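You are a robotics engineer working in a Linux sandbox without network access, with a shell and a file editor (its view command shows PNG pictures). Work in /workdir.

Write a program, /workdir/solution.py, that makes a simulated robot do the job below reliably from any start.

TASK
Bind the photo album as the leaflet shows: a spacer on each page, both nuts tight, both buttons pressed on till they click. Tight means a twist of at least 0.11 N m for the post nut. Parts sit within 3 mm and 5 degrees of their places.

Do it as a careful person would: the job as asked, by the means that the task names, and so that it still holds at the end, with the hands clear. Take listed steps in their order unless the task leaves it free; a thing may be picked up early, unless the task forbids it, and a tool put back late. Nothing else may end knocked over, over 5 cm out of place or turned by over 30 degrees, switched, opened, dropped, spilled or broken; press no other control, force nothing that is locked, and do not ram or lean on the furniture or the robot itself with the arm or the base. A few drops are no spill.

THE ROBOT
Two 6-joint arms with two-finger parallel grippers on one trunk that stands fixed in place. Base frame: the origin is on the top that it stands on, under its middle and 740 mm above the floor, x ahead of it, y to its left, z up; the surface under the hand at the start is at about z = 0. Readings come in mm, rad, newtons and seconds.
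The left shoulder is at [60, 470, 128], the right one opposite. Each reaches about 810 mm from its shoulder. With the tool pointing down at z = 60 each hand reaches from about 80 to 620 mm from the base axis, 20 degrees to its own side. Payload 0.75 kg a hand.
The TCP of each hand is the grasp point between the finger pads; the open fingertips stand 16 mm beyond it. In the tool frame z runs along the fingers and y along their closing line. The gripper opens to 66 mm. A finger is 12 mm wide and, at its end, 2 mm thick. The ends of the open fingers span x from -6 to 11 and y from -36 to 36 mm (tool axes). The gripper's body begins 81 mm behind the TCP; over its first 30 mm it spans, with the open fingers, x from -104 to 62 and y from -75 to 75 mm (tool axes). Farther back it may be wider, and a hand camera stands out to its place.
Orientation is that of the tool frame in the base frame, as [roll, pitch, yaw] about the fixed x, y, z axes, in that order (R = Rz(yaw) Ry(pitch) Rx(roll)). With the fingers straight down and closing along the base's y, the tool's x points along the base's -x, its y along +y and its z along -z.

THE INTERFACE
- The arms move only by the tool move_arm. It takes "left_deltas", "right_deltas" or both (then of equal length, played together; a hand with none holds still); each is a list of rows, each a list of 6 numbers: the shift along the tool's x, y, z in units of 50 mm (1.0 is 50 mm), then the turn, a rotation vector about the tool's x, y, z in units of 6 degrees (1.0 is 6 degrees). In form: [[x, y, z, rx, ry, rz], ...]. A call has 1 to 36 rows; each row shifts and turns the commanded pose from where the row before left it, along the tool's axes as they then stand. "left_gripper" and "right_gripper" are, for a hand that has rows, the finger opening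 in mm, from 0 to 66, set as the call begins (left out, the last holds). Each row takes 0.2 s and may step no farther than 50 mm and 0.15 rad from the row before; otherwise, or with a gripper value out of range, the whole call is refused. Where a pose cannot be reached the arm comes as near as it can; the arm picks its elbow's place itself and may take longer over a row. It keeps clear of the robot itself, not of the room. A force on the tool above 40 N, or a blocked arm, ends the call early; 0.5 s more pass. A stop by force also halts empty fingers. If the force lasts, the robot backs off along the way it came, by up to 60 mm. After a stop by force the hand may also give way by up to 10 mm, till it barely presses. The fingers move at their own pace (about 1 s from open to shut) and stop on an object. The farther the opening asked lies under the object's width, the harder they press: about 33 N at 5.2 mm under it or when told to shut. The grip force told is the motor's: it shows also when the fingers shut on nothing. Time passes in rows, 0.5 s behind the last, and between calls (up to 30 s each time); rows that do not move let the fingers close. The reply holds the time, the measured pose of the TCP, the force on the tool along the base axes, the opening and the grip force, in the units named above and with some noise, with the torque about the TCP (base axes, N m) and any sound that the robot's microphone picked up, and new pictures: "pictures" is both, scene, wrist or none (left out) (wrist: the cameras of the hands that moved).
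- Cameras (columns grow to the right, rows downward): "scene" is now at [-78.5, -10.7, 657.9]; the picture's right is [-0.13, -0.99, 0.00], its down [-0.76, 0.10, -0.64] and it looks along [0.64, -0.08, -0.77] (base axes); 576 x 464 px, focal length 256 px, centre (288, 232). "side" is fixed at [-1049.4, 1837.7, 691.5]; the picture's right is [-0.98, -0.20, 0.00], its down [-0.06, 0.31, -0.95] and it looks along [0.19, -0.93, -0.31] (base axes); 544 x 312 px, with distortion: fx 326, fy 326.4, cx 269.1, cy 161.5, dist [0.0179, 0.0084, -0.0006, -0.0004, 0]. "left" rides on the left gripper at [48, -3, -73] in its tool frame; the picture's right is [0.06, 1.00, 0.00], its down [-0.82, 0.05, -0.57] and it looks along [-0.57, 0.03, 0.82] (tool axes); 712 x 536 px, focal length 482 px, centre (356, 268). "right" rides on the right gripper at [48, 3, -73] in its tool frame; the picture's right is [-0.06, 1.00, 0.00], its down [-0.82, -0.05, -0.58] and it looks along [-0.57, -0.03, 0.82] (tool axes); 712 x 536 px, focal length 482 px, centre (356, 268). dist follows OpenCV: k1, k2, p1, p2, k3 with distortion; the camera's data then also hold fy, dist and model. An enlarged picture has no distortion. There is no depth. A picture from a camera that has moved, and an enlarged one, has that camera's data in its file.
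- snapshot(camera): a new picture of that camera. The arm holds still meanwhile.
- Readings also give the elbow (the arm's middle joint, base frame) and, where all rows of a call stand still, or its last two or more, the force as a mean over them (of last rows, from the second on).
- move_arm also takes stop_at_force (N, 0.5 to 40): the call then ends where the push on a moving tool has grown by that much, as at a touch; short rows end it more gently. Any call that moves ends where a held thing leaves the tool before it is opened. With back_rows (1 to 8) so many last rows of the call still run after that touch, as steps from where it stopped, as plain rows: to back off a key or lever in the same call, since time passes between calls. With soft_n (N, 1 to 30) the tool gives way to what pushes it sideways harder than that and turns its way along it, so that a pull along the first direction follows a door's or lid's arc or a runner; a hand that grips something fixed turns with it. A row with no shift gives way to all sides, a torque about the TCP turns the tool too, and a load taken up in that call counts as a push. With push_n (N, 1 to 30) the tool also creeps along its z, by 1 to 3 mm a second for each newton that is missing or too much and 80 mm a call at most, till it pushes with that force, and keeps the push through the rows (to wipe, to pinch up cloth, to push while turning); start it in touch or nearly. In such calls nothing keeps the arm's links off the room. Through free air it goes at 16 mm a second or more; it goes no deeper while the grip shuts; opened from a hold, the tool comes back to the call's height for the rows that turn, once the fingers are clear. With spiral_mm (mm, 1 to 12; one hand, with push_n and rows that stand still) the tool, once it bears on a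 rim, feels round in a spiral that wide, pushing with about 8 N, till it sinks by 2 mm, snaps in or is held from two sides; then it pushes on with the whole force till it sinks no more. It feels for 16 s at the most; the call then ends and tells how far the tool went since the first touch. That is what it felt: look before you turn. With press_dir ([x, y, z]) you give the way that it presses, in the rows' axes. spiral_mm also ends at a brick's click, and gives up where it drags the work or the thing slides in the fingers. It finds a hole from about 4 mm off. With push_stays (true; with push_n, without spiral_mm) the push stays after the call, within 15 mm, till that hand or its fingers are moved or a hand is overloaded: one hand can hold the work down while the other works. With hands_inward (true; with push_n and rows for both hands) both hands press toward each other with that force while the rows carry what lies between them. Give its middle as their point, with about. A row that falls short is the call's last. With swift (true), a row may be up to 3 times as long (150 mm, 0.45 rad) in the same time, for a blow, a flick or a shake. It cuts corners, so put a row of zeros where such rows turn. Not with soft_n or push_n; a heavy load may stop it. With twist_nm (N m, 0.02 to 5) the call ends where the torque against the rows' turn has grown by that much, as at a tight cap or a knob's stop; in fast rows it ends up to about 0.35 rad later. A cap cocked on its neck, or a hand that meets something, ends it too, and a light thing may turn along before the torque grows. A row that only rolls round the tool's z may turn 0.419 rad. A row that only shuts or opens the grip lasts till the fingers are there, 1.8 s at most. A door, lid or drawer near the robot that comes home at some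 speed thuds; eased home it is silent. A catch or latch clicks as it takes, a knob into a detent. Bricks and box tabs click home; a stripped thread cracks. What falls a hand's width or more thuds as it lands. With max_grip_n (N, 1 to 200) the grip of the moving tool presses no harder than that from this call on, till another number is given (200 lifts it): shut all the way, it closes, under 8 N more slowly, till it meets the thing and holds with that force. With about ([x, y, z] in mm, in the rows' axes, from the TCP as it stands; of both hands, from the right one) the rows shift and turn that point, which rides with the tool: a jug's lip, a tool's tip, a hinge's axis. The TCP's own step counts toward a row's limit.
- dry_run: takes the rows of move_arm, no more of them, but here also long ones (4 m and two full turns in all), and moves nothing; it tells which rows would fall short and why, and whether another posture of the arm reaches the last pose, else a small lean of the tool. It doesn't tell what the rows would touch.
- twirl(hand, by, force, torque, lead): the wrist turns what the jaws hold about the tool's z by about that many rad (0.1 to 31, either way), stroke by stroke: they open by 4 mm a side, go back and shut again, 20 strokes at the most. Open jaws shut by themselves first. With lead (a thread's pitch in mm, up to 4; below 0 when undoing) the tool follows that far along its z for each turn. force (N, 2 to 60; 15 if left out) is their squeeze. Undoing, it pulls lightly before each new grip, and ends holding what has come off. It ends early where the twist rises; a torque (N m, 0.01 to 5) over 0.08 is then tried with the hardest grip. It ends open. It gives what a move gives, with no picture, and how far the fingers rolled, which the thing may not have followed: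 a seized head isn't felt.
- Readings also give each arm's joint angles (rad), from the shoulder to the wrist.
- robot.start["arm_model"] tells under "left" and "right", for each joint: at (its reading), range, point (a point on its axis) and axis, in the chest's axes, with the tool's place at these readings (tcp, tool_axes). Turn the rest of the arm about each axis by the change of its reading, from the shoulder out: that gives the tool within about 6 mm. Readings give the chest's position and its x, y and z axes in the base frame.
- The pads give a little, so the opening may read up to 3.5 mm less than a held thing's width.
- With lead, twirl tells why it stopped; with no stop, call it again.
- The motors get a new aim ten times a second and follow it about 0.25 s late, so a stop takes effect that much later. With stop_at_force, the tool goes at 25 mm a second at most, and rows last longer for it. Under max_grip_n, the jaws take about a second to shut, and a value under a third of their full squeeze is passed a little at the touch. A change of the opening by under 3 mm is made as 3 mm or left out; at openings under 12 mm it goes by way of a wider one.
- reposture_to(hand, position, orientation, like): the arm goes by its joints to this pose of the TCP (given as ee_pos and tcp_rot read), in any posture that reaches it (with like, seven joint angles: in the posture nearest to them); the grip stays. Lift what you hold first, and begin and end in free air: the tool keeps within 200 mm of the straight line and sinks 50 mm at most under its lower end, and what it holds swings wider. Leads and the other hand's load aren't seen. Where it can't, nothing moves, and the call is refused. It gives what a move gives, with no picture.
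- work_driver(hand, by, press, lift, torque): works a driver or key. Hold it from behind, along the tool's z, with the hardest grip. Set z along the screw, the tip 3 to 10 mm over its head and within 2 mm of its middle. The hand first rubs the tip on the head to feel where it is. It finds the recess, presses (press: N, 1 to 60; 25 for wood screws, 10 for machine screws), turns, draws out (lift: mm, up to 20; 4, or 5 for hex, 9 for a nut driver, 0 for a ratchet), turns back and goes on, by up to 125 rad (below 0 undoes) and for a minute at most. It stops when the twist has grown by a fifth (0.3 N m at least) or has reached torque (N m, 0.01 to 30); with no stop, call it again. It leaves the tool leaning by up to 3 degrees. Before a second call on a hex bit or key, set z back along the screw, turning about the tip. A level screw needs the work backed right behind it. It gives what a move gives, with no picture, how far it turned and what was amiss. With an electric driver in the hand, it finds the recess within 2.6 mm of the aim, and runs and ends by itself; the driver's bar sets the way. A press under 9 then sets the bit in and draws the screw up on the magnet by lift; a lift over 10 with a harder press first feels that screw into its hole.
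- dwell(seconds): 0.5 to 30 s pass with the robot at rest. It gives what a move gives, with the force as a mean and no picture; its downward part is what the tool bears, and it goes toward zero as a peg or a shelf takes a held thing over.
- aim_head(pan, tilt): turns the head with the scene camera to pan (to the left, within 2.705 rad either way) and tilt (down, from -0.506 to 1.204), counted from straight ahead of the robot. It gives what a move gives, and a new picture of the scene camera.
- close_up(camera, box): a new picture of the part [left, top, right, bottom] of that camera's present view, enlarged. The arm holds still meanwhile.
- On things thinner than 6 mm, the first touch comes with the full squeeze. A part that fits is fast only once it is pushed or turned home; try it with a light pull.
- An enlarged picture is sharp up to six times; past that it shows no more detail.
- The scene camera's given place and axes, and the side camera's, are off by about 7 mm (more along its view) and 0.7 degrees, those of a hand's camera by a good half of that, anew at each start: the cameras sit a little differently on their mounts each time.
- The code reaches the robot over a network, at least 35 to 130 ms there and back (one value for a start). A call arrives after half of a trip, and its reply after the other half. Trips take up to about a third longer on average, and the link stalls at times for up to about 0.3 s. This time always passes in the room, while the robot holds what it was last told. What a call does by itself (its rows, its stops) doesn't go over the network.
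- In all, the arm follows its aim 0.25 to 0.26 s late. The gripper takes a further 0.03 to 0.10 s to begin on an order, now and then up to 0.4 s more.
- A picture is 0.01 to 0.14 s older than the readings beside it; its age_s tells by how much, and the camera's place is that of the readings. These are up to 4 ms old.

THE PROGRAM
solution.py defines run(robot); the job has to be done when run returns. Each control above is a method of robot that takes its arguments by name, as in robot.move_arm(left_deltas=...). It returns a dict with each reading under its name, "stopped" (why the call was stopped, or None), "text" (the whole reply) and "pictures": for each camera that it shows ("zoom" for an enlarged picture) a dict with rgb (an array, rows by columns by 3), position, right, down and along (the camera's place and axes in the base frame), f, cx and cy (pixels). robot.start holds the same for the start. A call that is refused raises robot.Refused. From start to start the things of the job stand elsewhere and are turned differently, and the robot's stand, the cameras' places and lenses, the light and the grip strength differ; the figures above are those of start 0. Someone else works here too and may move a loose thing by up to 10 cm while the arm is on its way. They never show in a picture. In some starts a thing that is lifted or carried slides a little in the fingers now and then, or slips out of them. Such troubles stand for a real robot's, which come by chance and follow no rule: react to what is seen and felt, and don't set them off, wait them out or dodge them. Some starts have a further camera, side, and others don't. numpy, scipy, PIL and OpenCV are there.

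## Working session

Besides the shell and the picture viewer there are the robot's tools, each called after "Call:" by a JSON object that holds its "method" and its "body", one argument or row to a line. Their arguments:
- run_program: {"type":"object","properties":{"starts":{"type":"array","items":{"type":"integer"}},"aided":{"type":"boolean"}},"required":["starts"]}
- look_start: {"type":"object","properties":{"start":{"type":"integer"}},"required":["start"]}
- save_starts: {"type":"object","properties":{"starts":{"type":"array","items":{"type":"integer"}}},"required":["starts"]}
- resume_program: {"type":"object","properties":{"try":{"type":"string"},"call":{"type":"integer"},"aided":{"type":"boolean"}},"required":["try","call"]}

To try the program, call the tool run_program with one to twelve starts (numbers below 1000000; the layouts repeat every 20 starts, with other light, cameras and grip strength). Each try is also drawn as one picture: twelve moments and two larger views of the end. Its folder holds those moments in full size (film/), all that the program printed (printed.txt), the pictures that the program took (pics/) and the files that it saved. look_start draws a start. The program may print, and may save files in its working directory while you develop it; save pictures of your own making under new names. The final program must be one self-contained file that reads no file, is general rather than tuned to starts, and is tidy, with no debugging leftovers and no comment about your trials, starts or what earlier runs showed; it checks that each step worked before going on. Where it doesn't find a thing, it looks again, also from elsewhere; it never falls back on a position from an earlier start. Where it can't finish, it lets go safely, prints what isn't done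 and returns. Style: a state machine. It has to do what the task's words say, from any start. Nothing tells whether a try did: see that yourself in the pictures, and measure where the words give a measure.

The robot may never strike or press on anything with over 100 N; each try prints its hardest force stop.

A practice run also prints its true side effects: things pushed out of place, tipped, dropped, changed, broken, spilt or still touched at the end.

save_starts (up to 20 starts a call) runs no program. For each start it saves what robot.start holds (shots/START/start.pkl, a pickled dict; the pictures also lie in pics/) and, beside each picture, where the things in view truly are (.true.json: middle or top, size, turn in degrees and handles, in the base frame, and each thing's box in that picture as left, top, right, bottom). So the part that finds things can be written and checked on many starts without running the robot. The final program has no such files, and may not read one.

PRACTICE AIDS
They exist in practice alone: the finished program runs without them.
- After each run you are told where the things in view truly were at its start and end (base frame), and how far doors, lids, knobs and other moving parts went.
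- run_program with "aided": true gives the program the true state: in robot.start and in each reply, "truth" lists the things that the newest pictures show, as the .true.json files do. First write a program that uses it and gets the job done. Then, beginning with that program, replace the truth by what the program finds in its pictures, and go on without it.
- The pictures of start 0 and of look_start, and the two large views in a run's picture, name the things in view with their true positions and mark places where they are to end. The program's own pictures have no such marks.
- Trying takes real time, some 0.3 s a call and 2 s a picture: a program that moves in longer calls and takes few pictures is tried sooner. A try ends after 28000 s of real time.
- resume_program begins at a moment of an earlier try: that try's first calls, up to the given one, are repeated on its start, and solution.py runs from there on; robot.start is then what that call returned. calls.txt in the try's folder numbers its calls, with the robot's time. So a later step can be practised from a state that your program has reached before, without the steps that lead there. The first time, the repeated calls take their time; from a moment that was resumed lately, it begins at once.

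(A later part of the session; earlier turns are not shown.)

```bash
cd /workdir; grep -v tray runs/011_start18/dbg.txt | cut -c1-200 | sed 's/array//g' | head -120
```

```text
[7] skip view
[12] calib [2.07 1.96 1.57 1.35 1.04 1.94 1.24] [ 1.19  0.2   0.14 -3.61  1.42  0.84] [-2.55 -7.29  0.18 -0.31 -0.45 -0.01] [ 4.45 -3.3   0.13]
[23] calib [3.11 1.44 1.31 1.23 2.21 0.91 0.56 1.68 1.43] [ 0.07  0.1  -0.06  0.03 -2.09 -2.01] [-5.91  0.53 -2.41  0.07  0.28 -0.03] [-7.53 -1.    0.14]
[26] red far 0.53 0.96 199 0.89 0.07 [ 0.05 -0.38  0.65  0.06 -0.12  0.05]
[27] near 0.97 199 0.93 0.05 [ 0.09  0.13 -0.12 -0.11  0.02 -0.03]
[28]   down 17 [-0.8  -0.37 -0.3  -0.06 -0.11 -0.25]
[29]   down 11 [ 0.18  0.84 -1.31  0.1  -0.01  0.15]
[30]   down 5 [-0.34 -0.66 -1.13  0.34 -0.1  -0.37]
[31]   down 0 [-0.24 -0.16 -0.68 -0.01 -0.   -0.02]
[32] shut 57.5 12.6 [-0.05 -0.65 -0.09  0.14  0.1   0.49]
[34] lifted 0.97 172 0.89 [-0.23  0.54  0.18  0.07  0.43  0.05] w 57.5 holes [([251.67, -14.88,  36.97]), ([251.68, -16.35,  38.06])]
[36] over 0.93 165 0.82 [ 0.08  0.   -0.02 -0.04 -0.01  0.01] w 57.5 holes [([-0.35,  1.97, 19.88]), ([-0.35,  2.73, 20.17])]
[37]   align [-0.54 -2.13  8.68  0.15 -2.14  7.93] [-0.34  0.36  0.33]
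[38]   align [0.47 0.58 7.68 0.15 0.58 7.95] [ 0.21 -0.13 -0.15]
[39]   align [-0.06  0.56  6.44 -0.48  0.56  6.25] [ 0.08  0.09 -0.2 ]
[40]   align [0.62 0.11 5.07 1.01 0.11 4.87] [0.35 0.09 0.19]
[41]   align [ 0.47 -0.4   2.97  0.39 -0.4   2.76] [ 0.36  0.1  -0.04]
[42]   align [ 0.26 -0.5   1.95  0.18 -0.5   1.74] [ 0.31  0.1  -0.04]
[43]   align [-1.34 -0.67  2.02 -1.16 -0.67  1.6 ] [0.01 0.2  0.09]
[44]   align [-0.84  0.28  2.78 -0.65  0.28  2.84] [-0.04 -0.03  0.09]
[45]   align [-0.14  0.07  2.69 -0.45  0.07  2.72] [ 0.2  -0.02 -0.15]
[46]   align [-0.14  0.07  2.59 -0.45  0.07  2.62] [ 0.2  -0.02 -0.15]
[47]   align [-0.14  0.07  2.49 -0.45  0.07  2.52] [ 0.2  -0.02 -0.15]
[48]   align [-0.29  0.08  2.38 -0.12  0.08  2.43] [ 0.19 -0.02  0.08]
[49]   push [0.67 1.15 2.17 0.82 1.15 2.79] [0.9, 0.5, 1.4]
[50]   push [ 0.23 -0.95 -6.19  0.15 -0.95 -6.99] [-1.8, -1.8, 1.3]
[51]   push [-0.33  0.15 -6.16 -0.15  0.14 -6.58] [0.0, 0.4, -1.6]
[52] in 0.91 162 0.54 [ 0.01  0.01 -0.03 -0.03 -0.09 -0.02] w 57.5 holes [([-0.45, -0.13, -4.11]), ([-0.45,  0.08, -4.49])]
[53]   lower [  0.3    1.11 -10.42   0.47   1.11 -10.38] [0.8, 1.6, 2.7]
[54]   lower [  0.44   0.87 -15.53   0.37   0.87 -15.37] [0.7, 0.0, 2.5]
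[55]   lower [ -0.77  -0.33 -20.73  -0.84  -0.33 -20.69] [0.2, 1.8, 2.3]
[56]   lower [ -0.95  -1.03 -27.16  -0.99  -1.03 -27.93] [-2.1, -3.2, 0.7]
[57]   lower [  0.89   0.62 -30.51   0.8    0.62 -30.25] [0.7, 0.9, 2.0]
[58]   lower [  0.67   0.39 -31.25   0.58   0.39 -31.23] [-0.3, -1.2, 1.3]
[59]   lower [  0.67   0.29 -31.35   0.59   0.29 -31.33] [-0.9, -1.5, 1.9]
[60] low 0.89 159 0.5 [ 0.02  0.01 -0.03  0.02 -0.08 -0.01] w 57.5 holes [([ -0.17,   0.56, -29.49]), ([ -0.17,   0.5 , -29.64])]
[63] placed 0.89 187 0.54 [-0.44  0.9   0.18 -0.3   0.01  0.07]
[64] kraft far 0.99 0.98 97 1.0 0.01 [-0.12 -0.11  0.59  0.05  0.17  0.06]
[65] near 0.98 94 1.0 0.03 [ 0.01  0.11  0.13  0.03  0.08 -0.07]
[66]   down 17 [ 0.37 -0.72 -0.22  0.18 -0.28 -0.18]
[67]   down 11 [ 0.87  0.56 -0.73 -0.01  0.46 -0.17]
[68]   down 5 [-0.23  0.09 -0.21  0.06 -0.23 -0.11]
[69]   down 0 [ 0.08  0.01 -0.3   0.12 -0.22 -0.17]
[70] shut 13.5 14.2 [ 0.18  0.12  0.01  0.16 -0.21  0.28]
[72] lifted 0.81 58 0.64 [-0.23  0.14  0.69  0.85 -0.38 -0.04] w 13.5 holes [([307.54,  67.55,  40.63]), ([428.04, -52.45,  40.54])]
[74] over 0.79 57 0.64 [-0.87 -0.    0.03 -0.31 -0.46  0.03] w 13.5 holes [([-119.57,    2.13,   25.62]), ([120.42,   2.64,  24.1 ])]
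[75]   align [ 0.59 -0.92 13.97 -0.02 -0.92 13.85] [ 0.24  0.05 -0.29]
[76]   align [-1.79 -2.44  4.78 -1.38 -2.44  3.53] [-0.48  0.6   0.19]
[77]   align [-1.36 -0.18  0.8  -0.84 -0.18  0.99] [-0.34 -0.08  0.25]
[78]   align [-0.16 -0.2   2.23 -0.25 -0.2   2.15] [-0.17  0.04 -0.05]
[79]   push [1.26 1.   0.23 1.12 0.99 0.95] [1.1, -0.4, 6.4]
[80]   push [1.38 1.05 0.02 1.47 1.04 1.21] [4.4, 4.3, 9.8]
[81]   push [ 1.3   0.96 -0.08  1.39  0.96  1.22] [-1.7, -1.6, 9.3]
[82] in 0.86 62 0.82 [ 0.91  0.03 -0.17  0.44  0.74  0.03] w 13.5 holes [([-121.62,    1.19,    3.06]), ([118.38,   1.17,   3.55])]
[83]   lower [ 1.07  0.64 -0.08  1.17  0.63  0.99] [0.4, -0.7, 12.4]
[84]   lower [ 1.28  0.66 -2.56  0.68  0.66 -2.2 ] [-4.0, -3.9, 12.4]
[85]   lower [ 1.43  1.   -4.77  1.54  1.   -4.05] [1.4, 1.1, 14.5]
[86]   lower [ -0.48  -2.   -19.34  -0.3   -2.01 -20.59] [1.9, 3.2, 5.5]
[87]   reply move_arm {'stopped': 'stopped in row 1 (right hand): the held thing left the tool; the commanded pose is now the measured one', 'stopped in row 1 (right hand)': 'the held thing left the t
[87]   lower [ -0.37  -1.77 -27.07  -0.22  -1.77 -27.27] [4.8, 5.1, 1.1]
[88] low 0.4 21 0.08 [ 1.4  -1.61  0.54 -0.01  1.14 -0.37] w 10.5 holes [([-119.72,    1.78,  -25.03]), ([120.25,   0.86, -22.45])]
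[91] placed 0.89 88 0.68 [-1.45  0.6   1.31  0.81  0.72 -0.05]
[94] orange far 0.59 0.98 204 0.96 0.07 [-0.3  -0.6   0.11 -0.06 -0.04  0.1 ]
[95] near 0.95 198 0.96 0.12 [ 0.1  -0.03  0.26 -0.01 -0.03 -0.01]
[96]   down 17 [ 0.6   0.87 -1.97 -0.13  0.04 -0.18]
[97]   down 11 [-0.16  1.08 -0.74 -0.31 -0.18 -0.16]
[98]   down 5 [ 0.75 -0.19  0.37 -0.19 -0.22  0.15]
[99]   down 0 [ 0.61 -0.26 -0.74 -0.02 -0.08 -0.27]
[100] shut 57.5 12.3 [ 0.3  -0.17 -0.24 -0.02 -0.08 -0.27]
[102] lifted 0.91 155 0.85 [-0.18 -0.24  0.49 -0.11 -0.47  0.08] w 57.5 holes [([-252.88, -108.4 ,   40.37]), ([-252.88, -107.96,   39.44])]
[104] over 0.95 162 0.92 [-0.1  -0.01 -0.04 -0.04  0.05 -0.  ] w 57.5 holes [([ 1.49, -1.29, 15.79]), ([ 1.5 , -0.79, 16.58])]
[105]   align [-0.13  0.19  2.84  0.63  0.19  1.89] [ 0.02  0.46 -0.36]
[106]   align [0.37 0.13 1.72 0.6  0.14 1.11] [-0.25  0.29 -0.11]
[107]   align [-0.74  1.29  3.79 -0.69  1.3   2.57] [ 0.03  0.58 -0.02]
[108]   align [ 1.2  -1.89  3.07  1.14 -1.89  3.78] [-0.47 -0.34  0.02]
[109]   align [-0.58  0.35 -1.2  -0.43  0.36 -1.81] [-0.02  0.29 -0.07]
[110]   align [-0.24 -0.15  2.36 -0.29 -0.15  2.23] [-0.13  0.06  0.02]
[111]   push [ 0.14 -0.32 -1.11 -0.01 -0.32 -0.99] [-0.6, 0.0, 0.4]
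[112]   push [-0.34 -0.59 -1.45 -0.38 -0.59 -1.21] [-1.7, 1.3, 0.9]
[113]   push [-0.05 -1.24 -4.79 -0.07 -1.24 -4.06] [0.2, -1.5, 1.2]
[114] in 0.93 158 0.72 [0.02 0.04 0.14 0.83 0.25 0.06] w 57.5 holes [([ 1.1 , -0.06, -2.45]), ([ 1.1 , -0.18, -2.43])]
[115]   lower [ -0.17   0.61 -11.88  -0.48   0.61 -12.39] [-3.8, 4.4, 1.0]
[116]   lower [  0.61  -1.29 -15.35   0.63  -1.29 -14.62] [1.3, -0.5, 2.3]
[117]   lower [  0.04  -0.41 -20.2    0.1   -0.41 -19.82] [0.7, -1.0, 2.6]
[118]   lower [  0.92  -0.26 -26.2    0.85  -0.26 -25.8 ] [0.6, -0.2, 2.6]
[119]   lower [  0.39  -0.26 -27.58   0.38  -0.26 -26.93] [1.0, -1.9, 1.2]
[120] low 0.94 160 0.8 [-0.05  0.05  0.16  0.72  0.26  0.06] w 57.5 holes [([  0.08,   0.38, -24.96]), ([  0.08,   0.26, -25.07])]
[123] placed 0.91 190 0.71 [ 0.24  0.45  0.21 -0.17  0.04  0.03]
[124] kraft far 0.96 0.99 95 1.0 0.04 [-0.82 -0.29  0.24 -0.18  0.24  0.12]
[125] near 0.98 94 0.93 0.03 [-0.43 -0.13 -0.17  0.04  0.05 -0.08]
[126]   down 17 [-1.17  1.02 -2.13  0.16 -0.47 -0.32]
[127]   down 11 [ 0.08 -0.24 -0.76 -0.03 -0.04  0.01]
[128]   down 5 [ 0.03 -0.17 -1.17 -0.11 -0.14  0.07]
[129]   down 0 [ 0.08 -1.2  -1.7   0.28 -0.18 -0.16]
[130]   down 0 [ 0.25  0.7   0.18 -0.35 -0.2  -0.27]
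[131] shut 13.5 14.6 [ 0.25  1.11  1.16 -0.46 -0.07 -0.16]
[133] lifted 0.96 25 1.0 [ 0.52  0.44  1.43 -0.65 -0.61 -0.51] w 13.5 holes [([-419.14,   65.36,   42.73]), ([-301.22,  -54.62,   41.65])]
[135] over 0.62 16 0.36 [-0.16  0.12 -0.14  0.01  0.35  0.19] w 13.5 holes [([-1.39, -0.82, 10.61]), ([-1.37, -0.06, 12.42])]
[136]   align [-0.85 -0.14  2.82 -0.27 -0.14  2.03] [ 0.42  0.38 -0.27]
[137]   align [ 1.15 -0.25  1.36  1.64 -0.25  1.31] [-0.2   0.03 -0.23]
[138]   align [-0.3   0.57  1.06 -0.23  0.57  0.99] [-0.13  0.03 -0.03]
[139]   align [-0.88  0.77  2.4  -1.42  0.77  2.54] [ 0.06 -0.07  0.25]
[140]   align [-0.04 -0.23  4.73 -0.09 -0.23  4.64] [0.1  0.04 0.02]
[141]   align [-0.17 -0.95  0.56 -0.21 -0.95  0.84] [ 0.11 -0.13  0.02]
[142]   align [0.4  0.82 0.94 0.28 0.82 0.38] [-0.01  0.27  0.06]
[143]   align [ 0.83 -0.29  2.51  0.7  -0.29  2.8 ] [-0.29 -0.14  0.06]
[144]   align [-2.21  0.73  1.39 -2.15  0.73  1.31] [ 0.44  0.04 -0.03]
[145]   align [-0.45  0.28  3.63 -0.31  0.28  3.56] [ 0.1   0.04 -0.07]
[146]   align [ 0.69 -1.01  3.25  0.81 -1.01  3.79] [-0.24 -0.25 -0.06]
[147]   align [-0.23  0.27  3.54 -0.21  0.27  3.46] [ 0.04  0.04 -0.01]
[148]   align [-0.04 -0.25  1.4   0.04 -0.25  1.57] [-0.01 -0.08 -0.04]
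[149]   push [-1.04  1.56 -4.68 -1.08  1.56 -5.23] [3.2, -3.8, 1.9]
[150]   push [-0.73  1.25 -4.27 -0.75  1.25 -4.82] [-6.1, 8.3, -1.0]
[151]   push [ 0.08  0.07 -4.27  0.04  0.07 -4.21] [-3.3, 4.1, 0.6]
[152] in 0.85 22 0.71 [-0.1   0.08  0.42 -0.46 -0.14  0.1 ] w 13.5 holes [([ 0.04,  0.39, -0.56]), ([ 0.04,  0.24, -1.14])]
[153]   lower [-0.18 -0.83 -7.25 -0.28 -0.83 -6.95] [-2.8, 3.6, 0.9]
[154]   lower [ 0.5  -1.21 -8.07  0.46 -1.21 -7.28] [4.6, -5.3, 10.1]
[155]   lower [ 0.71 -1.28 -8.26  0.72 -1.27 -6.86] [2.9, -3.7, 11.7]
[156]   lower [  0.06   0.01 -17.34  -0.01   0.01 -17.38] [-0.2, -0.7, 2.2]
[157]   lower [ -0.84   1.59 -24.33  -0.93   1.59 -24.96] [-5.4, 6.2, 1.2]
```

```bash
cd /workdir && ls && wc -l src/* dev/* && cat src/10_geom.py src/20_shapes.py
```

```text
dev
pics
runs
shots
solution.py
src
start0
v
   92 src/10_geom.py
   90 src/20_shapes.py
  164 src/30_vision.py
   72 src/40_body.py
  158 src/50_arm.py
   53 dev/base.py
   55 dev/c1.py
   42 dev/c2.py
   13 dev/c3.py
   12 dev/ds.py
   21 dev/e1.py
   30 dev/e2.py
   19 dev/e3.py
   18 dev/e4.py
   22 dev/e5.py
   14 dev/e6.py
  117 dev/g1.py
   18 dev/g2.py
   22 dev/g3.py
   21 dev/g4.py
   17 dev/lib.py
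    7 dev/mont.py
   75 dev/p1.py
   53 dev/t1.py
   22 dev/t2.py
   17 dev/t3.py
    9 dev/t4.py
   23 dev/wrap.py
 1276 total
"""Binds the photo album: pages and spacers, the front cover, two nuts and two buttons.

Lengths are in mm and angles in rad. A pose is a 4 x 4 matrix in the base frame.
"""
import itertools
from dataclasses import dataclass

import cv2
import numpy as np
from numpy.linalg import inv, norm
from scipy.ndimage import gaussian_filter1d
from scipy.optimize import least_squares
from scipy.spatial.transform import Rotation

DEG = np.pi / 180
UP = np.array([0.0, 0.0, 1.0])


class Setback(Exception):
    """A step has not worked."""


# ---------------------------------------------------------------- poses

def pose_of(position=(0, 0, 0), rotation=np.eye(3)):
    pose = np.eye(4)
    pose[:3, :3], pose[:3, 3] = rotation, position
    return pose


def rotation_of(vector):
    return cv2.Rodrigues(np.asarray(vector, float))[0]


def rotvec_of(rotation):
    return Rotation.from_matrix(rotation[:3, :3]).as_rotvec()


def shift(x=0, y=0, z=0):
    return pose_of((x, y, z))


def turn(x=0, y=0, z=0):
    return pose_of(rotation=rotation_of((x, y, z)))


def step_pose(step):
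    """The pose of six numbers: a shift and a rotation vector."""
    return pose_of(step[:3], rotation_of(step[3:]))


def step_between(a, b):
    """The six numbers that lead from pose a to pose b, in the axes of a."""
    relative = inv(a) @ b
    return np.r_[relative[:3, 3], rotvec_of(relative)]


def apply(pose, points):
    return np.asarray(points, float) @ pose[:3, :3].T + pose[:3, 3]


def nearest_rotation(matrix):
    u, _, vt = np.linalg.svd(matrix)
    return u @ vt


def level(position, yaw=0.0):
    """The pose of a thing that lies flat."""
    return pose_of(position) @ turn(z=yaw)


def pointing_down(position, yaw):
    """The pose of a tool with its fingers straight down and its x along the given bearing."""
    return level(position, yaw) @ np.diag([1.0, -1.0, -1.0, 1.0])


def yaw_of(pose):
    return np.arctan2(pose[1, 0], pose[0, 0])


def tilt_of(pose):
    return np.arccos(np.clip(pose[2, 2], -1, 1))


def wrapped(angle):
    return (angle + np.pi) % (2 * np.pi) - np.pi


def spread(across, height, tilt, yaw):
    """Standard deviations of the six numbers of a step."""
    return np.array([across, across, height, tilt * DEG, tilt * DEG, yaw * DEG], float)


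# ---------------------------------------------------------------- the things

COLOURS = {
    'white': (215, 207, 190), 'slate': (75, 75, 73), 'wood': (190, 166, 130), 'black': (35, 33, 31),
    'red': (166, 50, 52), 'orange': (210, 122, 45), 'yellow': (203, 160, 42), 'green': (87, 140, 72),
    'purple': (100, 65, 125), 'teal': (58, 146, 144), 'kraft': (155, 123, 82), 'brass': (150, 118, 45),
}
HOLE_X, HOLE_Y = 60.0, 22.0     # the holes and posts, from the middle of a page
STUD_X, STUD_Y = 55.0, -10.0    # the studs, from the middle of the cover
BACK_Z, POST_Z = 22.0, 60.0     # heights of the back cover's face and of the post tips
BOARD_Z, RACK_Z = 8.0, 16.5     # heights of the boards and of the racks on them


def edge_row(point, outward, span, white=False, facing=(-1, 1), key=False):
    """One place on an edge.

    outward leads off the thing's colour (off white, if white), span is half of the stretch that is
    read, and the edge shows while the sine at which it faces the camera lies within facing. Key
    places are those that fix where the thing is along its length.
    """
    return np.r_[point, outward, span * np.cross(outward, UP), white, facing, key]


def rectangle(x, y, z, half_x, half_y, sign=1, pitch=7.0, **kind):
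    rows = []
    for side in (1, -1):
        for u in np.linspace(4 - half_x, half_x - 4, int(2 * half_x / pitch)):
            rows.append(edge_row((x + u, y + side * half_y, z), (0, side * sign, 0), 2.5, **kind))
        for v in np.linspace(4 - half_y, half_y - 4, max(3, int(2 * half_y / pitch))):
            rows.append(edge_row((x + side * half_x, y + v, z), (side * sign, 0, 0), 2.0, **kind))
    return rows


def circle(x, y, z, radius, count, sign=1, **kind):
    ways = [np.array([np.cos(a), np.sin(a), 0]) for a in np.arange(count) * 2 * np.pi / count]
    return [edge_row((x, y, z) + radius * way, sign * way, 0.12 * radius, **kind) for way in ways]


class Shape:
    """The edges of a thing and its coloured face; the origin is the middle of that face."""

    def __init__(self, rows, covers, length, width, height):
        rows = np.array(rows)
        self.points, self.outward, self.span = rows[:, 0:3], rows[:, 3:6], rows[:, 6:9]
        self.white, self.facing, self.key = rows[:, 9] > 0, rows[:, 10:12], rows[:, 12] > 0
        self.covers, self.length, self.width, self.height = covers, length, width, height
        self.round = length == width
        x, y = np.meshgrid(np.arange(-84, 85, 2.0), np.arange(-28, 29, 2.0))
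        inner = np.all([covers(x + dx, y + dy) for dx in (-1.5, 1.5) for dy in (-1.5, 1.5)], axis=0)
        self.face = np.c_[x[inner], y[inner], 0 * x[inner]]

    def distance(self, x, y):
        """How far points lie outside the outline."""
        if self.round:
            return np.hypot(x, y) - self.width / 2
        return np.maximum(abs(x) - self.length / 2, abs(y) - self.width / 2)


def within(x, y, half_x, half_y):
    return (abs(x) <= half_x) & (abs(y) <= half_y)


def punched(half_width, hole_y):
    rows = rectangle(0, 0, 0, 85, half_width, pitch=5, facing=(-1, 0.08))
    for side in (1, -1):
        rows += circle(side * HOLE_X, hole_y, 0, 3.0, 14, sign=-1, key=True)
    return rows


def photos():
    rows = []
    for x in (-54, 0, 54):
        rows += rectangle(x, -6.5, 3, 24, 18.5, pitch=9, white=True)
        rows += rectangle(x, -6.5, 3, 22.5, 17, pitch=9, sign=-1, white=True)
    return rows


BACK = Shape(rectangle(0, 0, 0, 85, 29, pitch=5), lambda x, y: within(x, y, 85, 29), 170, 58, 4.0)
PAGE = Shape(punched(29, HOLE_Y) + photos(),
             lambda x, y: within(x, y, 85, 29) & ~within(x, y + 6.5, 78, 18.5), 170, 58, 2.0)
COVER = Shape(punched(29, HOLE_Y) + rectangle(0, -7, 0, 32, 12, pitch=4, white=True),
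              lambda x, y: within(x, y, 85, 29) & ~within(x, y + 7, 32, 12), 170, 58, 4.0)
SPACER = Shape(punched(7, 0), lambda x, y: within(x, y, 85, 7), 170, 14, 3.0)
NUT = Shape(circle(0, 0, 0, 9.8, 36) + circle(0, 0, -13, 9.8, 36, facing=(0.1, 1))
            + circle(0, 0, 0, 2.5, 16, sign=-1, key=True),
            lambda x, y: (np.hypot(x, y) <= 10) & (np.hypot(x, y) > 2.5), 20, 20, 13.0)
BUTTON = Shape(circle(0, 0, 0, 13, 48, facing=(-1, 0.1)) + circle(0, 0, -4, 13, 48, facing=(0.1, 1)),
               lambda x, y: np.hypot(x, y) <= 13, 26, 26, 11.0)
```

```bash
cd /workdir && cat src/30_vision.py
```

```text
# ---------------------------------------------------------------- seeing

def tone(rgb):
    """Colours as two logarithmic ratios and a lightly weighted brightness."""
    log = np.log(np.asarray(rgb, np.float32) + 12)
    return np.stack([log[..., 0] - log[..., 1], log[..., 2] - log[..., 1], 0.35 * log.mean(-1)], -1)


def camera_pose(picture):
    axes = np.c_[picture['right'], picture['down'], picture['along']]
    return pose_of(picture['position'], nearest_rotation(axes))


class View:
    """A picture with the pose of its camera, its colour cast and the parts that the fingers hide."""

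    def __init__(self, picture, pose, cast=np.zeros(3)):
        self.rgb = np.asarray(picture['rgb'], np.float32)
        self.pose, self.cast, self.focal = pose, cast, float(picture['f'])
        self.centre = np.array([picture['cx'], picture['cy']], float) - 0.5
        self.clear = np.ones(self.rgb.shape[:2], np.float32)

    def project(self, points):
        local = apply(inv(self.pose), points)
        return self.centre + self.focal * local[..., :2] / np.maximum(local[..., 2:], 1.0)

    @staticmethod
    def read(image, pixels):
        grid = np.clip(pixels, -9, 9999).reshape(len(pixels), -1, 2).astype(np.float32)
        values = cv2.remap(image, grid, None, cv2.INTER_LINEAR)
        return values.reshape(pixels.shape[:-1] + image.shape[2:])

    def shows(self, pixels):
        return self.read(self.clear, pixels) > 0.99

    def hide(self, points):
        outline = cv2.convexHull(self.project(points).round().astype(np.int32))
        cv2.fillConvexPoly(self.clear, outline, 0)

    def expected(self, colour):
        return tone(COLOURS[colour]) + self.cast

    def tone_at(self, points):
        """The middling tone at those of the points that show, or None."""
        pixels = self.project(points)
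        pixels = pixels[self.shows(pixels)]
        return tone(np.median(self.read(self.rgb, pixels), 0)) if len(pixels) > 5 else None


@dataclass
class Sighting:
    pose: np.ndarray
    support: float = 0.0        # share of the edges in view that were found where they belong
    count: int = 0              # how many these are
    keys: float = 0.0           # that share among the key edges
    off_colour: float = 9.0
    information: np.ndarray = None


def trace_edges(view, shape, pose, ink, radius):
    """Looks across each edge of the shape, radius pixels either way.

    Gives the rows in view, for each the pixel of its edge and the normal there, and which were found.
    """
    points = apply(pose, shape.points)
    outward, span = shape.outward @ pose[:3, :3].T, shape.span @ pose[:3, :3].T
    to_eye = view.pose[:3, 3] - points
    facing = (outward * to_eye).sum(1) / norm(to_eye, axis=1)
    pixels = view.project(points)
    along = view.project(points + span) - pixels
    rows = np.flatnonzero((facing >= shape.facing[:, 0]) & (facing <= shape.facing[:, 1])
                          & view.shows(pixels + along) & view.shows(pixels - along))
    if len(rows) == 0:
        return rows, pixels[rows], pixels[rows], rows > 0
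    pixels, along = pixels[rows], along[rows]
    normal = along[:, ::-1] * (-1, 1) / norm(along, axis=1)[:, None]
    normal *= np.sign(((view.project(points[rows] + 0.1 * outward[rows]) - pixels) * normal).sum(1))[:, None]
    offsets = np.arange(-radius - 3, radius + 3.01, 0.5)
    lines = pixels[:, None] + offsets[:, None] * normal[:, None]
    profile = np.median(view.read(view.rgb, lines[:, :, None] + np.linspace(-1, 1, 7)[:, None] * along[:, None, None]), 2)
    slope = norm(gaussian_filter1d(profile ** 2 / 255, 1.6, axis=1, order=1), axis=2)
    inks = np.where(shape.white[rows, None], view.expected('white'), ink)
    foreign = norm(tone(profile) - inks[:, None], axis=2)
    inner, outer = np.roll(foreign, 4, 1), np.roll(foreign, -4, 1)
    visible = view.shows(lines)
    score = slope * np.exp(-(inner / 0.35) ** 2 - 0.5 * (offsets / radius) ** 2) * (outer > inner + 0.02)
    score *= (slope >= np.roll(slope, 1, 1)) & (slope > np.roll(slope, -1, 1))
    score *= np.roll(visible, 5, 1) & np.roll(visible, -5, 1) & (abs(offsets) <= radius)
    each, best = np.arange(len(rows)), score.argmax(1).clip(1, len(offsets) - 2)
    before, peak, after = (slope[each, best + k] for k in (-1, 0, 1))
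    offset = offsets[best] - 0.15 + 0.25 * (before - after) / np.minimum(before - 2 * peak + after, -1e-6)
    return rows, pixels + offset[:, None] * normal, normal, score[each, best] > 0.8


def edge_errors(view, pose, points, pixels, normals):
    """Distances in pixels of the projected points from their edges, and their slopes by a step of the pose."""
    to_camera = inv(view.pose) @ pose
    local = apply(to_camera, points)
    depth = np.maximum(local[:, 2:], 1.0)
    errors = ((view.centre + view.focal * local[:, :2] / depth - pixels) * normals).sum(1)
    pull = np.c_[normals, -(normals * local[:, :2] / depth).sum(1)] * view.focal / depth @ to_camera[:3, :3]
    return errors, np.c_[pull, np.cross(points, pull)]


def fit_shape(view, shape, colour, guess, sigma, reach=3.0):
    """Fits the shape's edges to the picture, from a guess that is good to about reach mm."""
    pose, noise = guess, 0.4
    radius = np.clip(reach * view.focal / norm(guess[:3, 3] - view.pose[:3, 3]), 3, 60)
    for radius in [radius * 0.6 ** k for k in range(7) if radius * 0.6 ** k > 3] + [3, 2.5]:
        seen = view.tone_at(apply(pose, shape.face))
        if seen is None:
            return Sighting(guess)
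        rows, pixels, normals, found = trace_edges(view, shape, pose, seen, radius)
        if found.sum() < 10:
            return Sighting(guess)
        for scale in np.array([2, 1.4, 1, 1, 1]) * max(radius / 8, noise):
            errors, slopes = edge_errors(view, pose, shape.points[rows], pixels, normals)
            weights = found * (1 + shape.key[rows]) / (scale ** 2 + errors ** 2)
            information = slopes.T @ (slopes * weights[:, None])
            pull = slopes.T @ (weights * errors) + step_between(guess, pose) / sigma ** 2
            pose = pose @ step_pose(-np.linalg.solve(information + np.diag(sigma ** -2), pull))
    good, keys = found & (abs(errors) < 1.2), shape.key[rows]
    return Sighting(pose, good.mean(), good.sum(), good[keys].mean() if keys.any() else 1.0,
                    norm(seen - view.expected(colour)), information)


def propose(views, shape, colour, low, high, z, yaws, most):
    """Poses at height z, between the corners low and high, where the thing's colour has its outline."""
    cell = 1.0 if shape.round else 1.5
    reach = int((np.hypot(shape.length, shape.width) / 2 + 6) / cell)
    xs, ys = (np.arange(low[i] - reach * cell, high[i] + reach * cell, cell) for i in (0, 1))
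    grid = np.stack(np.meshgrid(xs, ys, [z], indexing='ij'), -1)[:, :, 0]
    likeness, seen = np.zeros((2,) + grid.shape[:2], np.float32)
    for view in views:
        pixels = view.project(grid)
        blur = max(0.3, 0.5 * cell * view.focal / norm(view.pose[:3, 3] - grid.mean((0, 1))))
        apart = norm(tone(view.read(cv2.GaussianBlur(view.rgb, (0, 0), blur), pixels)) - view.expected(colour), axis=2)
        shows = view.shows(pixels)
        likeness += shows * (np.exp(-(apart / (0.2 if colour in ('kraft', 'white') else 0.4)) ** 2) - 0.35)
        seen += shows
    likeness /= np.maximum(seen, 1)
    u, v = cell * np.mgrid[-reach:reach + 1, -reach:reach + 1]
    scores = []
    for yaw in yaws:
        x, y = u * np.cos(yaw) + v * np.sin(yaw), v * np.cos(yaw) - u * np.sin(yaw)
        face = shape.covers(x, y)
        rest = ~face & (shape.distance(x, y) < 6)
        kernel = (face / face.sum() - rest / rest.sum()).astype(np.float32)
        if shape is SPACER:
            from_hole = np.hypot(abs(x) - HOLE_X, y)
            hole, rim = from_hole < 3, (from_hole > 4) & (from_hole < 6.5)
            kernel += 0.3 * (rim / rim.sum() - hole / hole.sum())
        scores.append(cv2.filter2D(likeness, -1, kernel, borderType=cv2.BORDER_CONSTANT)[reach:-reach, reach:-reach])
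    best, which = np.max(scores, 0), np.argmax(scores, 0)
    grid, proposals = grid[reach:-reach, reach:-reach], []
    while len(proposals) < most and best.max() > 0.1:
        at = np.unravel_index(best.argmax(), best.shape)
        pose = level(grid[at], yaws[which[at]])
        proposals.append((float(best[at]), pose))
        local = apply(inv(pose), grid)
        best[shape.distance(1.5 * local[..., 0], local[..., 1]) < 8] = 0
    return proposals
```

```bash
cd /workdir && cat src/40_body.py src/50_arm.py
```

```text
# ---------------------------------------------------------------- what the arm's readings mean

JOINTS = [0, 1, 3, 4, 5, 6]


class Chain:
    """The arm's kinematics as its readings have them."""

    def __init__(self, start, hand):
        model = start['arm_model'][hand]
        chest = pose_of(start['chest position'], nearest_rotation(np.array(start['chest axes'], float).T))
        self.zero, self.limits = np.array(model['at'])[JOINTS], np.array(model['range'])[JOINTS]
        self.points = apply(chest, np.array(model['point'])[JOINTS])
        axes = np.array(model['axis'])[JOINTS] @ chest[:3, :3].T
        self.axes = axes / norm(axes, axis=1)[:, None]
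        self.tool = chest @ pose_of(model['tcp'], nearest_rotation(np.array(model['tool_axes']).T))

    def forward(self, angles):
        """The tool's pose, and the points and axes of the joints."""
        pose, points, axes = np.eye(4), [], []
        for point, axis, angle in zip(self.points, self.axes, angles - self.zero):
            points.append(apply(pose, point))
            axes.append(pose[:3, :3] @ axis)
            rotation = rotation_of(axis * angle)
            pose = pose @ pose_of(point - rotation @ point, rotation)
        return pose @ self.tool, np.array(points), np.array(axes)

    def inverse(self, goal, angles, forward=None):
        """The joint angles, near the given ones, that bring the tool to the goal; None if there are none."""
        for _ in range(40):
            pose, points, axes = (forward or self.forward)(angles)
            jacobian = np.r_[np.cross(axes, pose[:3, 3] - points).T, axes.T]
            error = np.r_[goal[:3, 3] - pose[:3, 3], rotvec_of(goal[:3, :3] @ pose[:3, :3].T)]
            change = np.linalg.lstsq(jacobian, error, rcond=None)[0]
            if abs(change).max() < 1e-6:
                return angles
            angles = angles + change * min(1.0, 0.3 / abs(change).max())
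        return None


class Calibration:
    """Where the fingers and the camera truly are at given readings.

    Its numbers are the joints' offsets (6), their sag under weight (4), the error of the camera's
    mount (6) and of the arm's foot (5).
    """
    PRIOR = np.r_[0.03, 0.008, 0.01, 0.05, 0.035, 0.04, [0.003] * 4, [5.0] * 3, [0.005] * 3, 8.0, 8.0, 1.5, 0.004, 0.004]

    def __init__(self, chain, mount):
        self.chain, self.nominal_mount = chain, mount
        self.numbers = np.zeros(len(self.PRIOR))

    def forward(self, angles):
        pose, points, axes = self.chain.forward(angles)
        levers = np.cross(axes, apply(pose, (0, 0, -120)) - points)[1:5, 2] / (-400, -300, -80, -80)
        errors = self.numbers[:6] + np.r_[0, self.numbers[6:10] * levers, 0]
        foot = self.chain.points[0]
        moved = pose_of(foot) @ step_pose(np.r_[self.numbers[16:21], 0]) @ pose_of(-foot)
        pose, points, axes = self.chain.forward(angles + errors)
        return moved @ pose, points, axes

    def tool(self, angles):
        return self.forward(angles)[0]

    @property
    def mount(self):
        return step_pose(self.numbers[10:16]) @ self.nominal_mount

    def camera(self, angles):
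        return self.tool(angles) @ self.mount


# ---------------------------------------------------------------- one arm

PLAY = np.array([4.5, 12.0, 7.0, 2.5, 1.5, 3.5]) * 1e-3     # half of each joint's dead band from friction
TIP = np.array([3.5, 0.0, 16.0])                            # the middle of the fingertips in the tool frame
OPEN = 66.0
FINGER = np.array([(-3, -1, 17.5), (10, -1, 17.5), (10, 3, 17.5), (-19, -1, -55), (26, -1, -55),
                   (26, 45, -40), (-19, 70, -55)], float)   # a finger's hull, from its inner face


class Arm:
    """Moves one hand to true poses, against the lag and friction of its joints."""

    def __init__(self, robot, hand):
        self.robot, self.hand = robot, hand
        self.side = 1 if hand == 'left' else -1
        self.chain = Chain(robot.start, hand)
        self.foot = self.chain.points[0]
        self.take(robot.start)
        self.command = self.read_pose
        self.calibration = Calibration(self.chain, inv(self.read_pose) @ camera_pose(robot.start['pictures'][hand]))
        self.bias = np.zeros(6)
        self.cast = np.zeros(3)

    def take(self, reply):
        """Takes the readings of a reply."""
        self.reply = reply
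        rotation = Rotation.from_euler('xyz', reply[self.hand + '_tcp_rot']).as_matrix()
        self.read_pose = pose_of(reply[self.hand + '_ee_pos'], rotation)
        coarse = np.array(reply[self.hand + '_joint angles'])[JOINTS]
        fine = self.chain.inverse(self.read_pose, coarse)
        self.angles = coarse if fine is None else fine
        self.width = reply[self.hand + '_gripper_width']

    @property
    def pose(self):
        return self.calibration.tool(self.angles)

    def bearing(self, position):
        return np.arctan2(position[1] - self.foot[1], position[0] - self.foot[0])

    def angles_for(self, goal):
        """The readings at which the tool is truly at the goal; None if it is out of easy reach."""
        bearing = self.bearing(goal[:3, 3])
        seed = np.array([-self.side * bearing, 0.4, 1.3, 0, 1.44, self.side * wrapped(yaw_of(goal) - bearing - np.pi)])
        angles = self.calibration.chain.inverse(goal, seed, self.calibration.forward)
        margin = np.array([0.1, 0.05, 0.22, 0.1, 0.08, 0.08])
        if angles is None or np.any(angles < self.chain.limits[:, 0] + margin) or np.any(angles > self.chain.limits[:, 1] - margin):
            return None
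        return angles

    def path(self, end, pace):
        """Commanded poses up to the end pose, swinging round the arm's foot with the wrist inside its range."""
        def polar(pose):
            bearing = self.bearing(pose[:3, 3])
            twist = rotvec_of(inv(pointing_down((0, 0, 0), bearing + np.pi)) @ pose)
            return np.r_[bearing, norm(pose[:2, 3] - self.foot[:2]), pose[2, 3], twist]

        def cartesian(p):
            position = np.r_[self.foot[:2] + p[1] * np.array([np.cos(p[0]), np.sin(p[0])]), p[2]]
            return pointing_down(position, p[0] + np.pi) @ turn(*p[3:])

        a, b = polar(self.command), polar(end)
        for count in itertools.count(1):
            shares = np.arange(count + 1) / count
            shares = 0.5 * shares + 0.25 * (1 - np.cos(np.pi * shares))
            poses = [cartesian(a + share * (b - a)) for share in shares]
            steps = np.array([step_between(p, q) for p, q in zip(poses, poses[1:])])
            if norm(steps[:, :3], axis=1).max() <= pace and norm(steps[:, 3:], axis=1).max() <= 0.145:
                return steps

    def play(self, steps, grip=None, **options):
        """Plays steps of the commanded pose; tells why the robot stopped early, or None."""
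        if grip is not None:
            options[self.hand + '_gripper'] = float(np.clip(grip, 0, OPEN))
        for first in range(0, len(steps), 36):
            part = np.asarray(steps[first:first + 36], float)
            rows = (part / np.repeat([50, 6 * DEG], 3)).tolist()
            self.take(self.robot.move_arm(**{self.hand + '_deltas': rows}, **options))
            if self.reply['stopped'] or any('out of reach' in key for key in self.reply):
                self.anchor()
                return self.reply['stopped'] or 'out of reach'
            for step in part:
                self.command = self.command @ step_pose(step)
        return None

    def anchor(self):
        """Reckons the commanded pose anew, after the robot has changed it by itself."""
        self.command = self.chain.forward(self.angles + self.bias)[0]

    def drive(self, angles, pace=40.0, rest=0, grip=None, **options):
        """Brings the joints to these readings, and learns from where they come to rest."""
        before = self.angles
        way = np.sign(angles - before) * (abs(angles - before) > 6e-4)
        aim = angles + self.bias + 0.85 * way * PLAY
        steps = np.r_[self.path(self.chain.forward(aim)[0], pace), np.zeros((rest, 6))]
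        stopped = self.play(steps, grip, **options)
        if not stopped:
            lag = aim - self.angles
            moved = way * (self.angles - before) > 1.5e-3
            self.bias += 0.6 * moved * (lag - way * PLAY - self.bias)
            self.bias += 0.8 * (np.clip(self.bias, lag - PLAY, lag + PLAY) - self.bias)
        return stopped

    def move(self, goal, **options):
        angles = self.angles_for(goal)
        if angles is None:
            raise Setback('a place is out of the %s hand\'s reach' % self.hand)
        return self.drive(angles, **options)

    def nudge(self, goal, point=TIP, **options):
        """A short, fine move: the wrist makes up for what the stiff big joints would not follow."""
        angles = self.calibration.chain.inverse(goal, self.angles, self.calibration.forward)
        if angles is None:
            raise Setback('a place is out of the %s hand\'s reach' % self.hand)
        idle = abs(angles - self.angles) < (0.002, 0.001, 0.004, 0, 0, 0)
        angles = np.where(idle, self.angles, angles)
        pose, points, axes = self.calibration.forward(angles)
        at = apply(pose, point)
        error = np.r_[apply(goal, point) - at, rotvec_of(goal[:3, :3] @ pose[:3, :3].T)]
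        jacobian = np.r_[np.cross(axes, at - points).T, axes.T][:, 3:]
        scale = spread(0.2, 3.0, 0.5, 0.1)
        angles[3:] += np.linalg.lstsq(jacobian / scale[:, None], error / scale, rcond=None)[0]
        return self.drive(angles, pace=4.0, **options)

    def miss(self, goal, points):
        """How far, at the most, these points of the tool frame lie beside their places at the goal."""
        return norm((apply(self.pose, points) - apply(goal, points))[..., :2], axis=-1).max()

    def grip(self, opening, rows=5, **options):
        return self.play(np.zeros((rows, 6)), opening, **options)

    def view(self):
        """The picture of the last reply, as a view."""
        view = View(self.reply['pictures'][self.hand], self.calibration.camera(self.angles), self.cast)
        for side in (1, -1):
            view.hide(apply(self.pose, (FINGER + (0, self.width / 2, 0)) * (1, side, 1)))
        return view

    def look(self, goal=None, **options):
        if goal is None:
            self.play(np.zeros((2, 6)), pictures='wrist', **options)
        else:
            self.move(goal, rest=2, pictures='wrist', **options)
        if self.hand not in self.reply.get('pictures', {}):
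            self.take(self.robot.snapshot(camera=self.hand))
        return self.view()

    def calibrate(self, records, album):
        """Fits the calibration to sightings of the back cover, which lies at the pose album."""
        def residuals(scaled):
            self.calibration.numbers = scaled * Calibration.PRIOR
            return np.concatenate([scaled] + [weight @ step_between(self.calibration.camera(angles) @ seen, album)
                                              for angles, seen, weight in records])

        result = least_squares(residuals, self.calibration.numbers / Calibration.PRIOR, loss='soft_l1', f_scale=3)
        return residuals(result.x)[len(result.x):].reshape(-1, 6)
```

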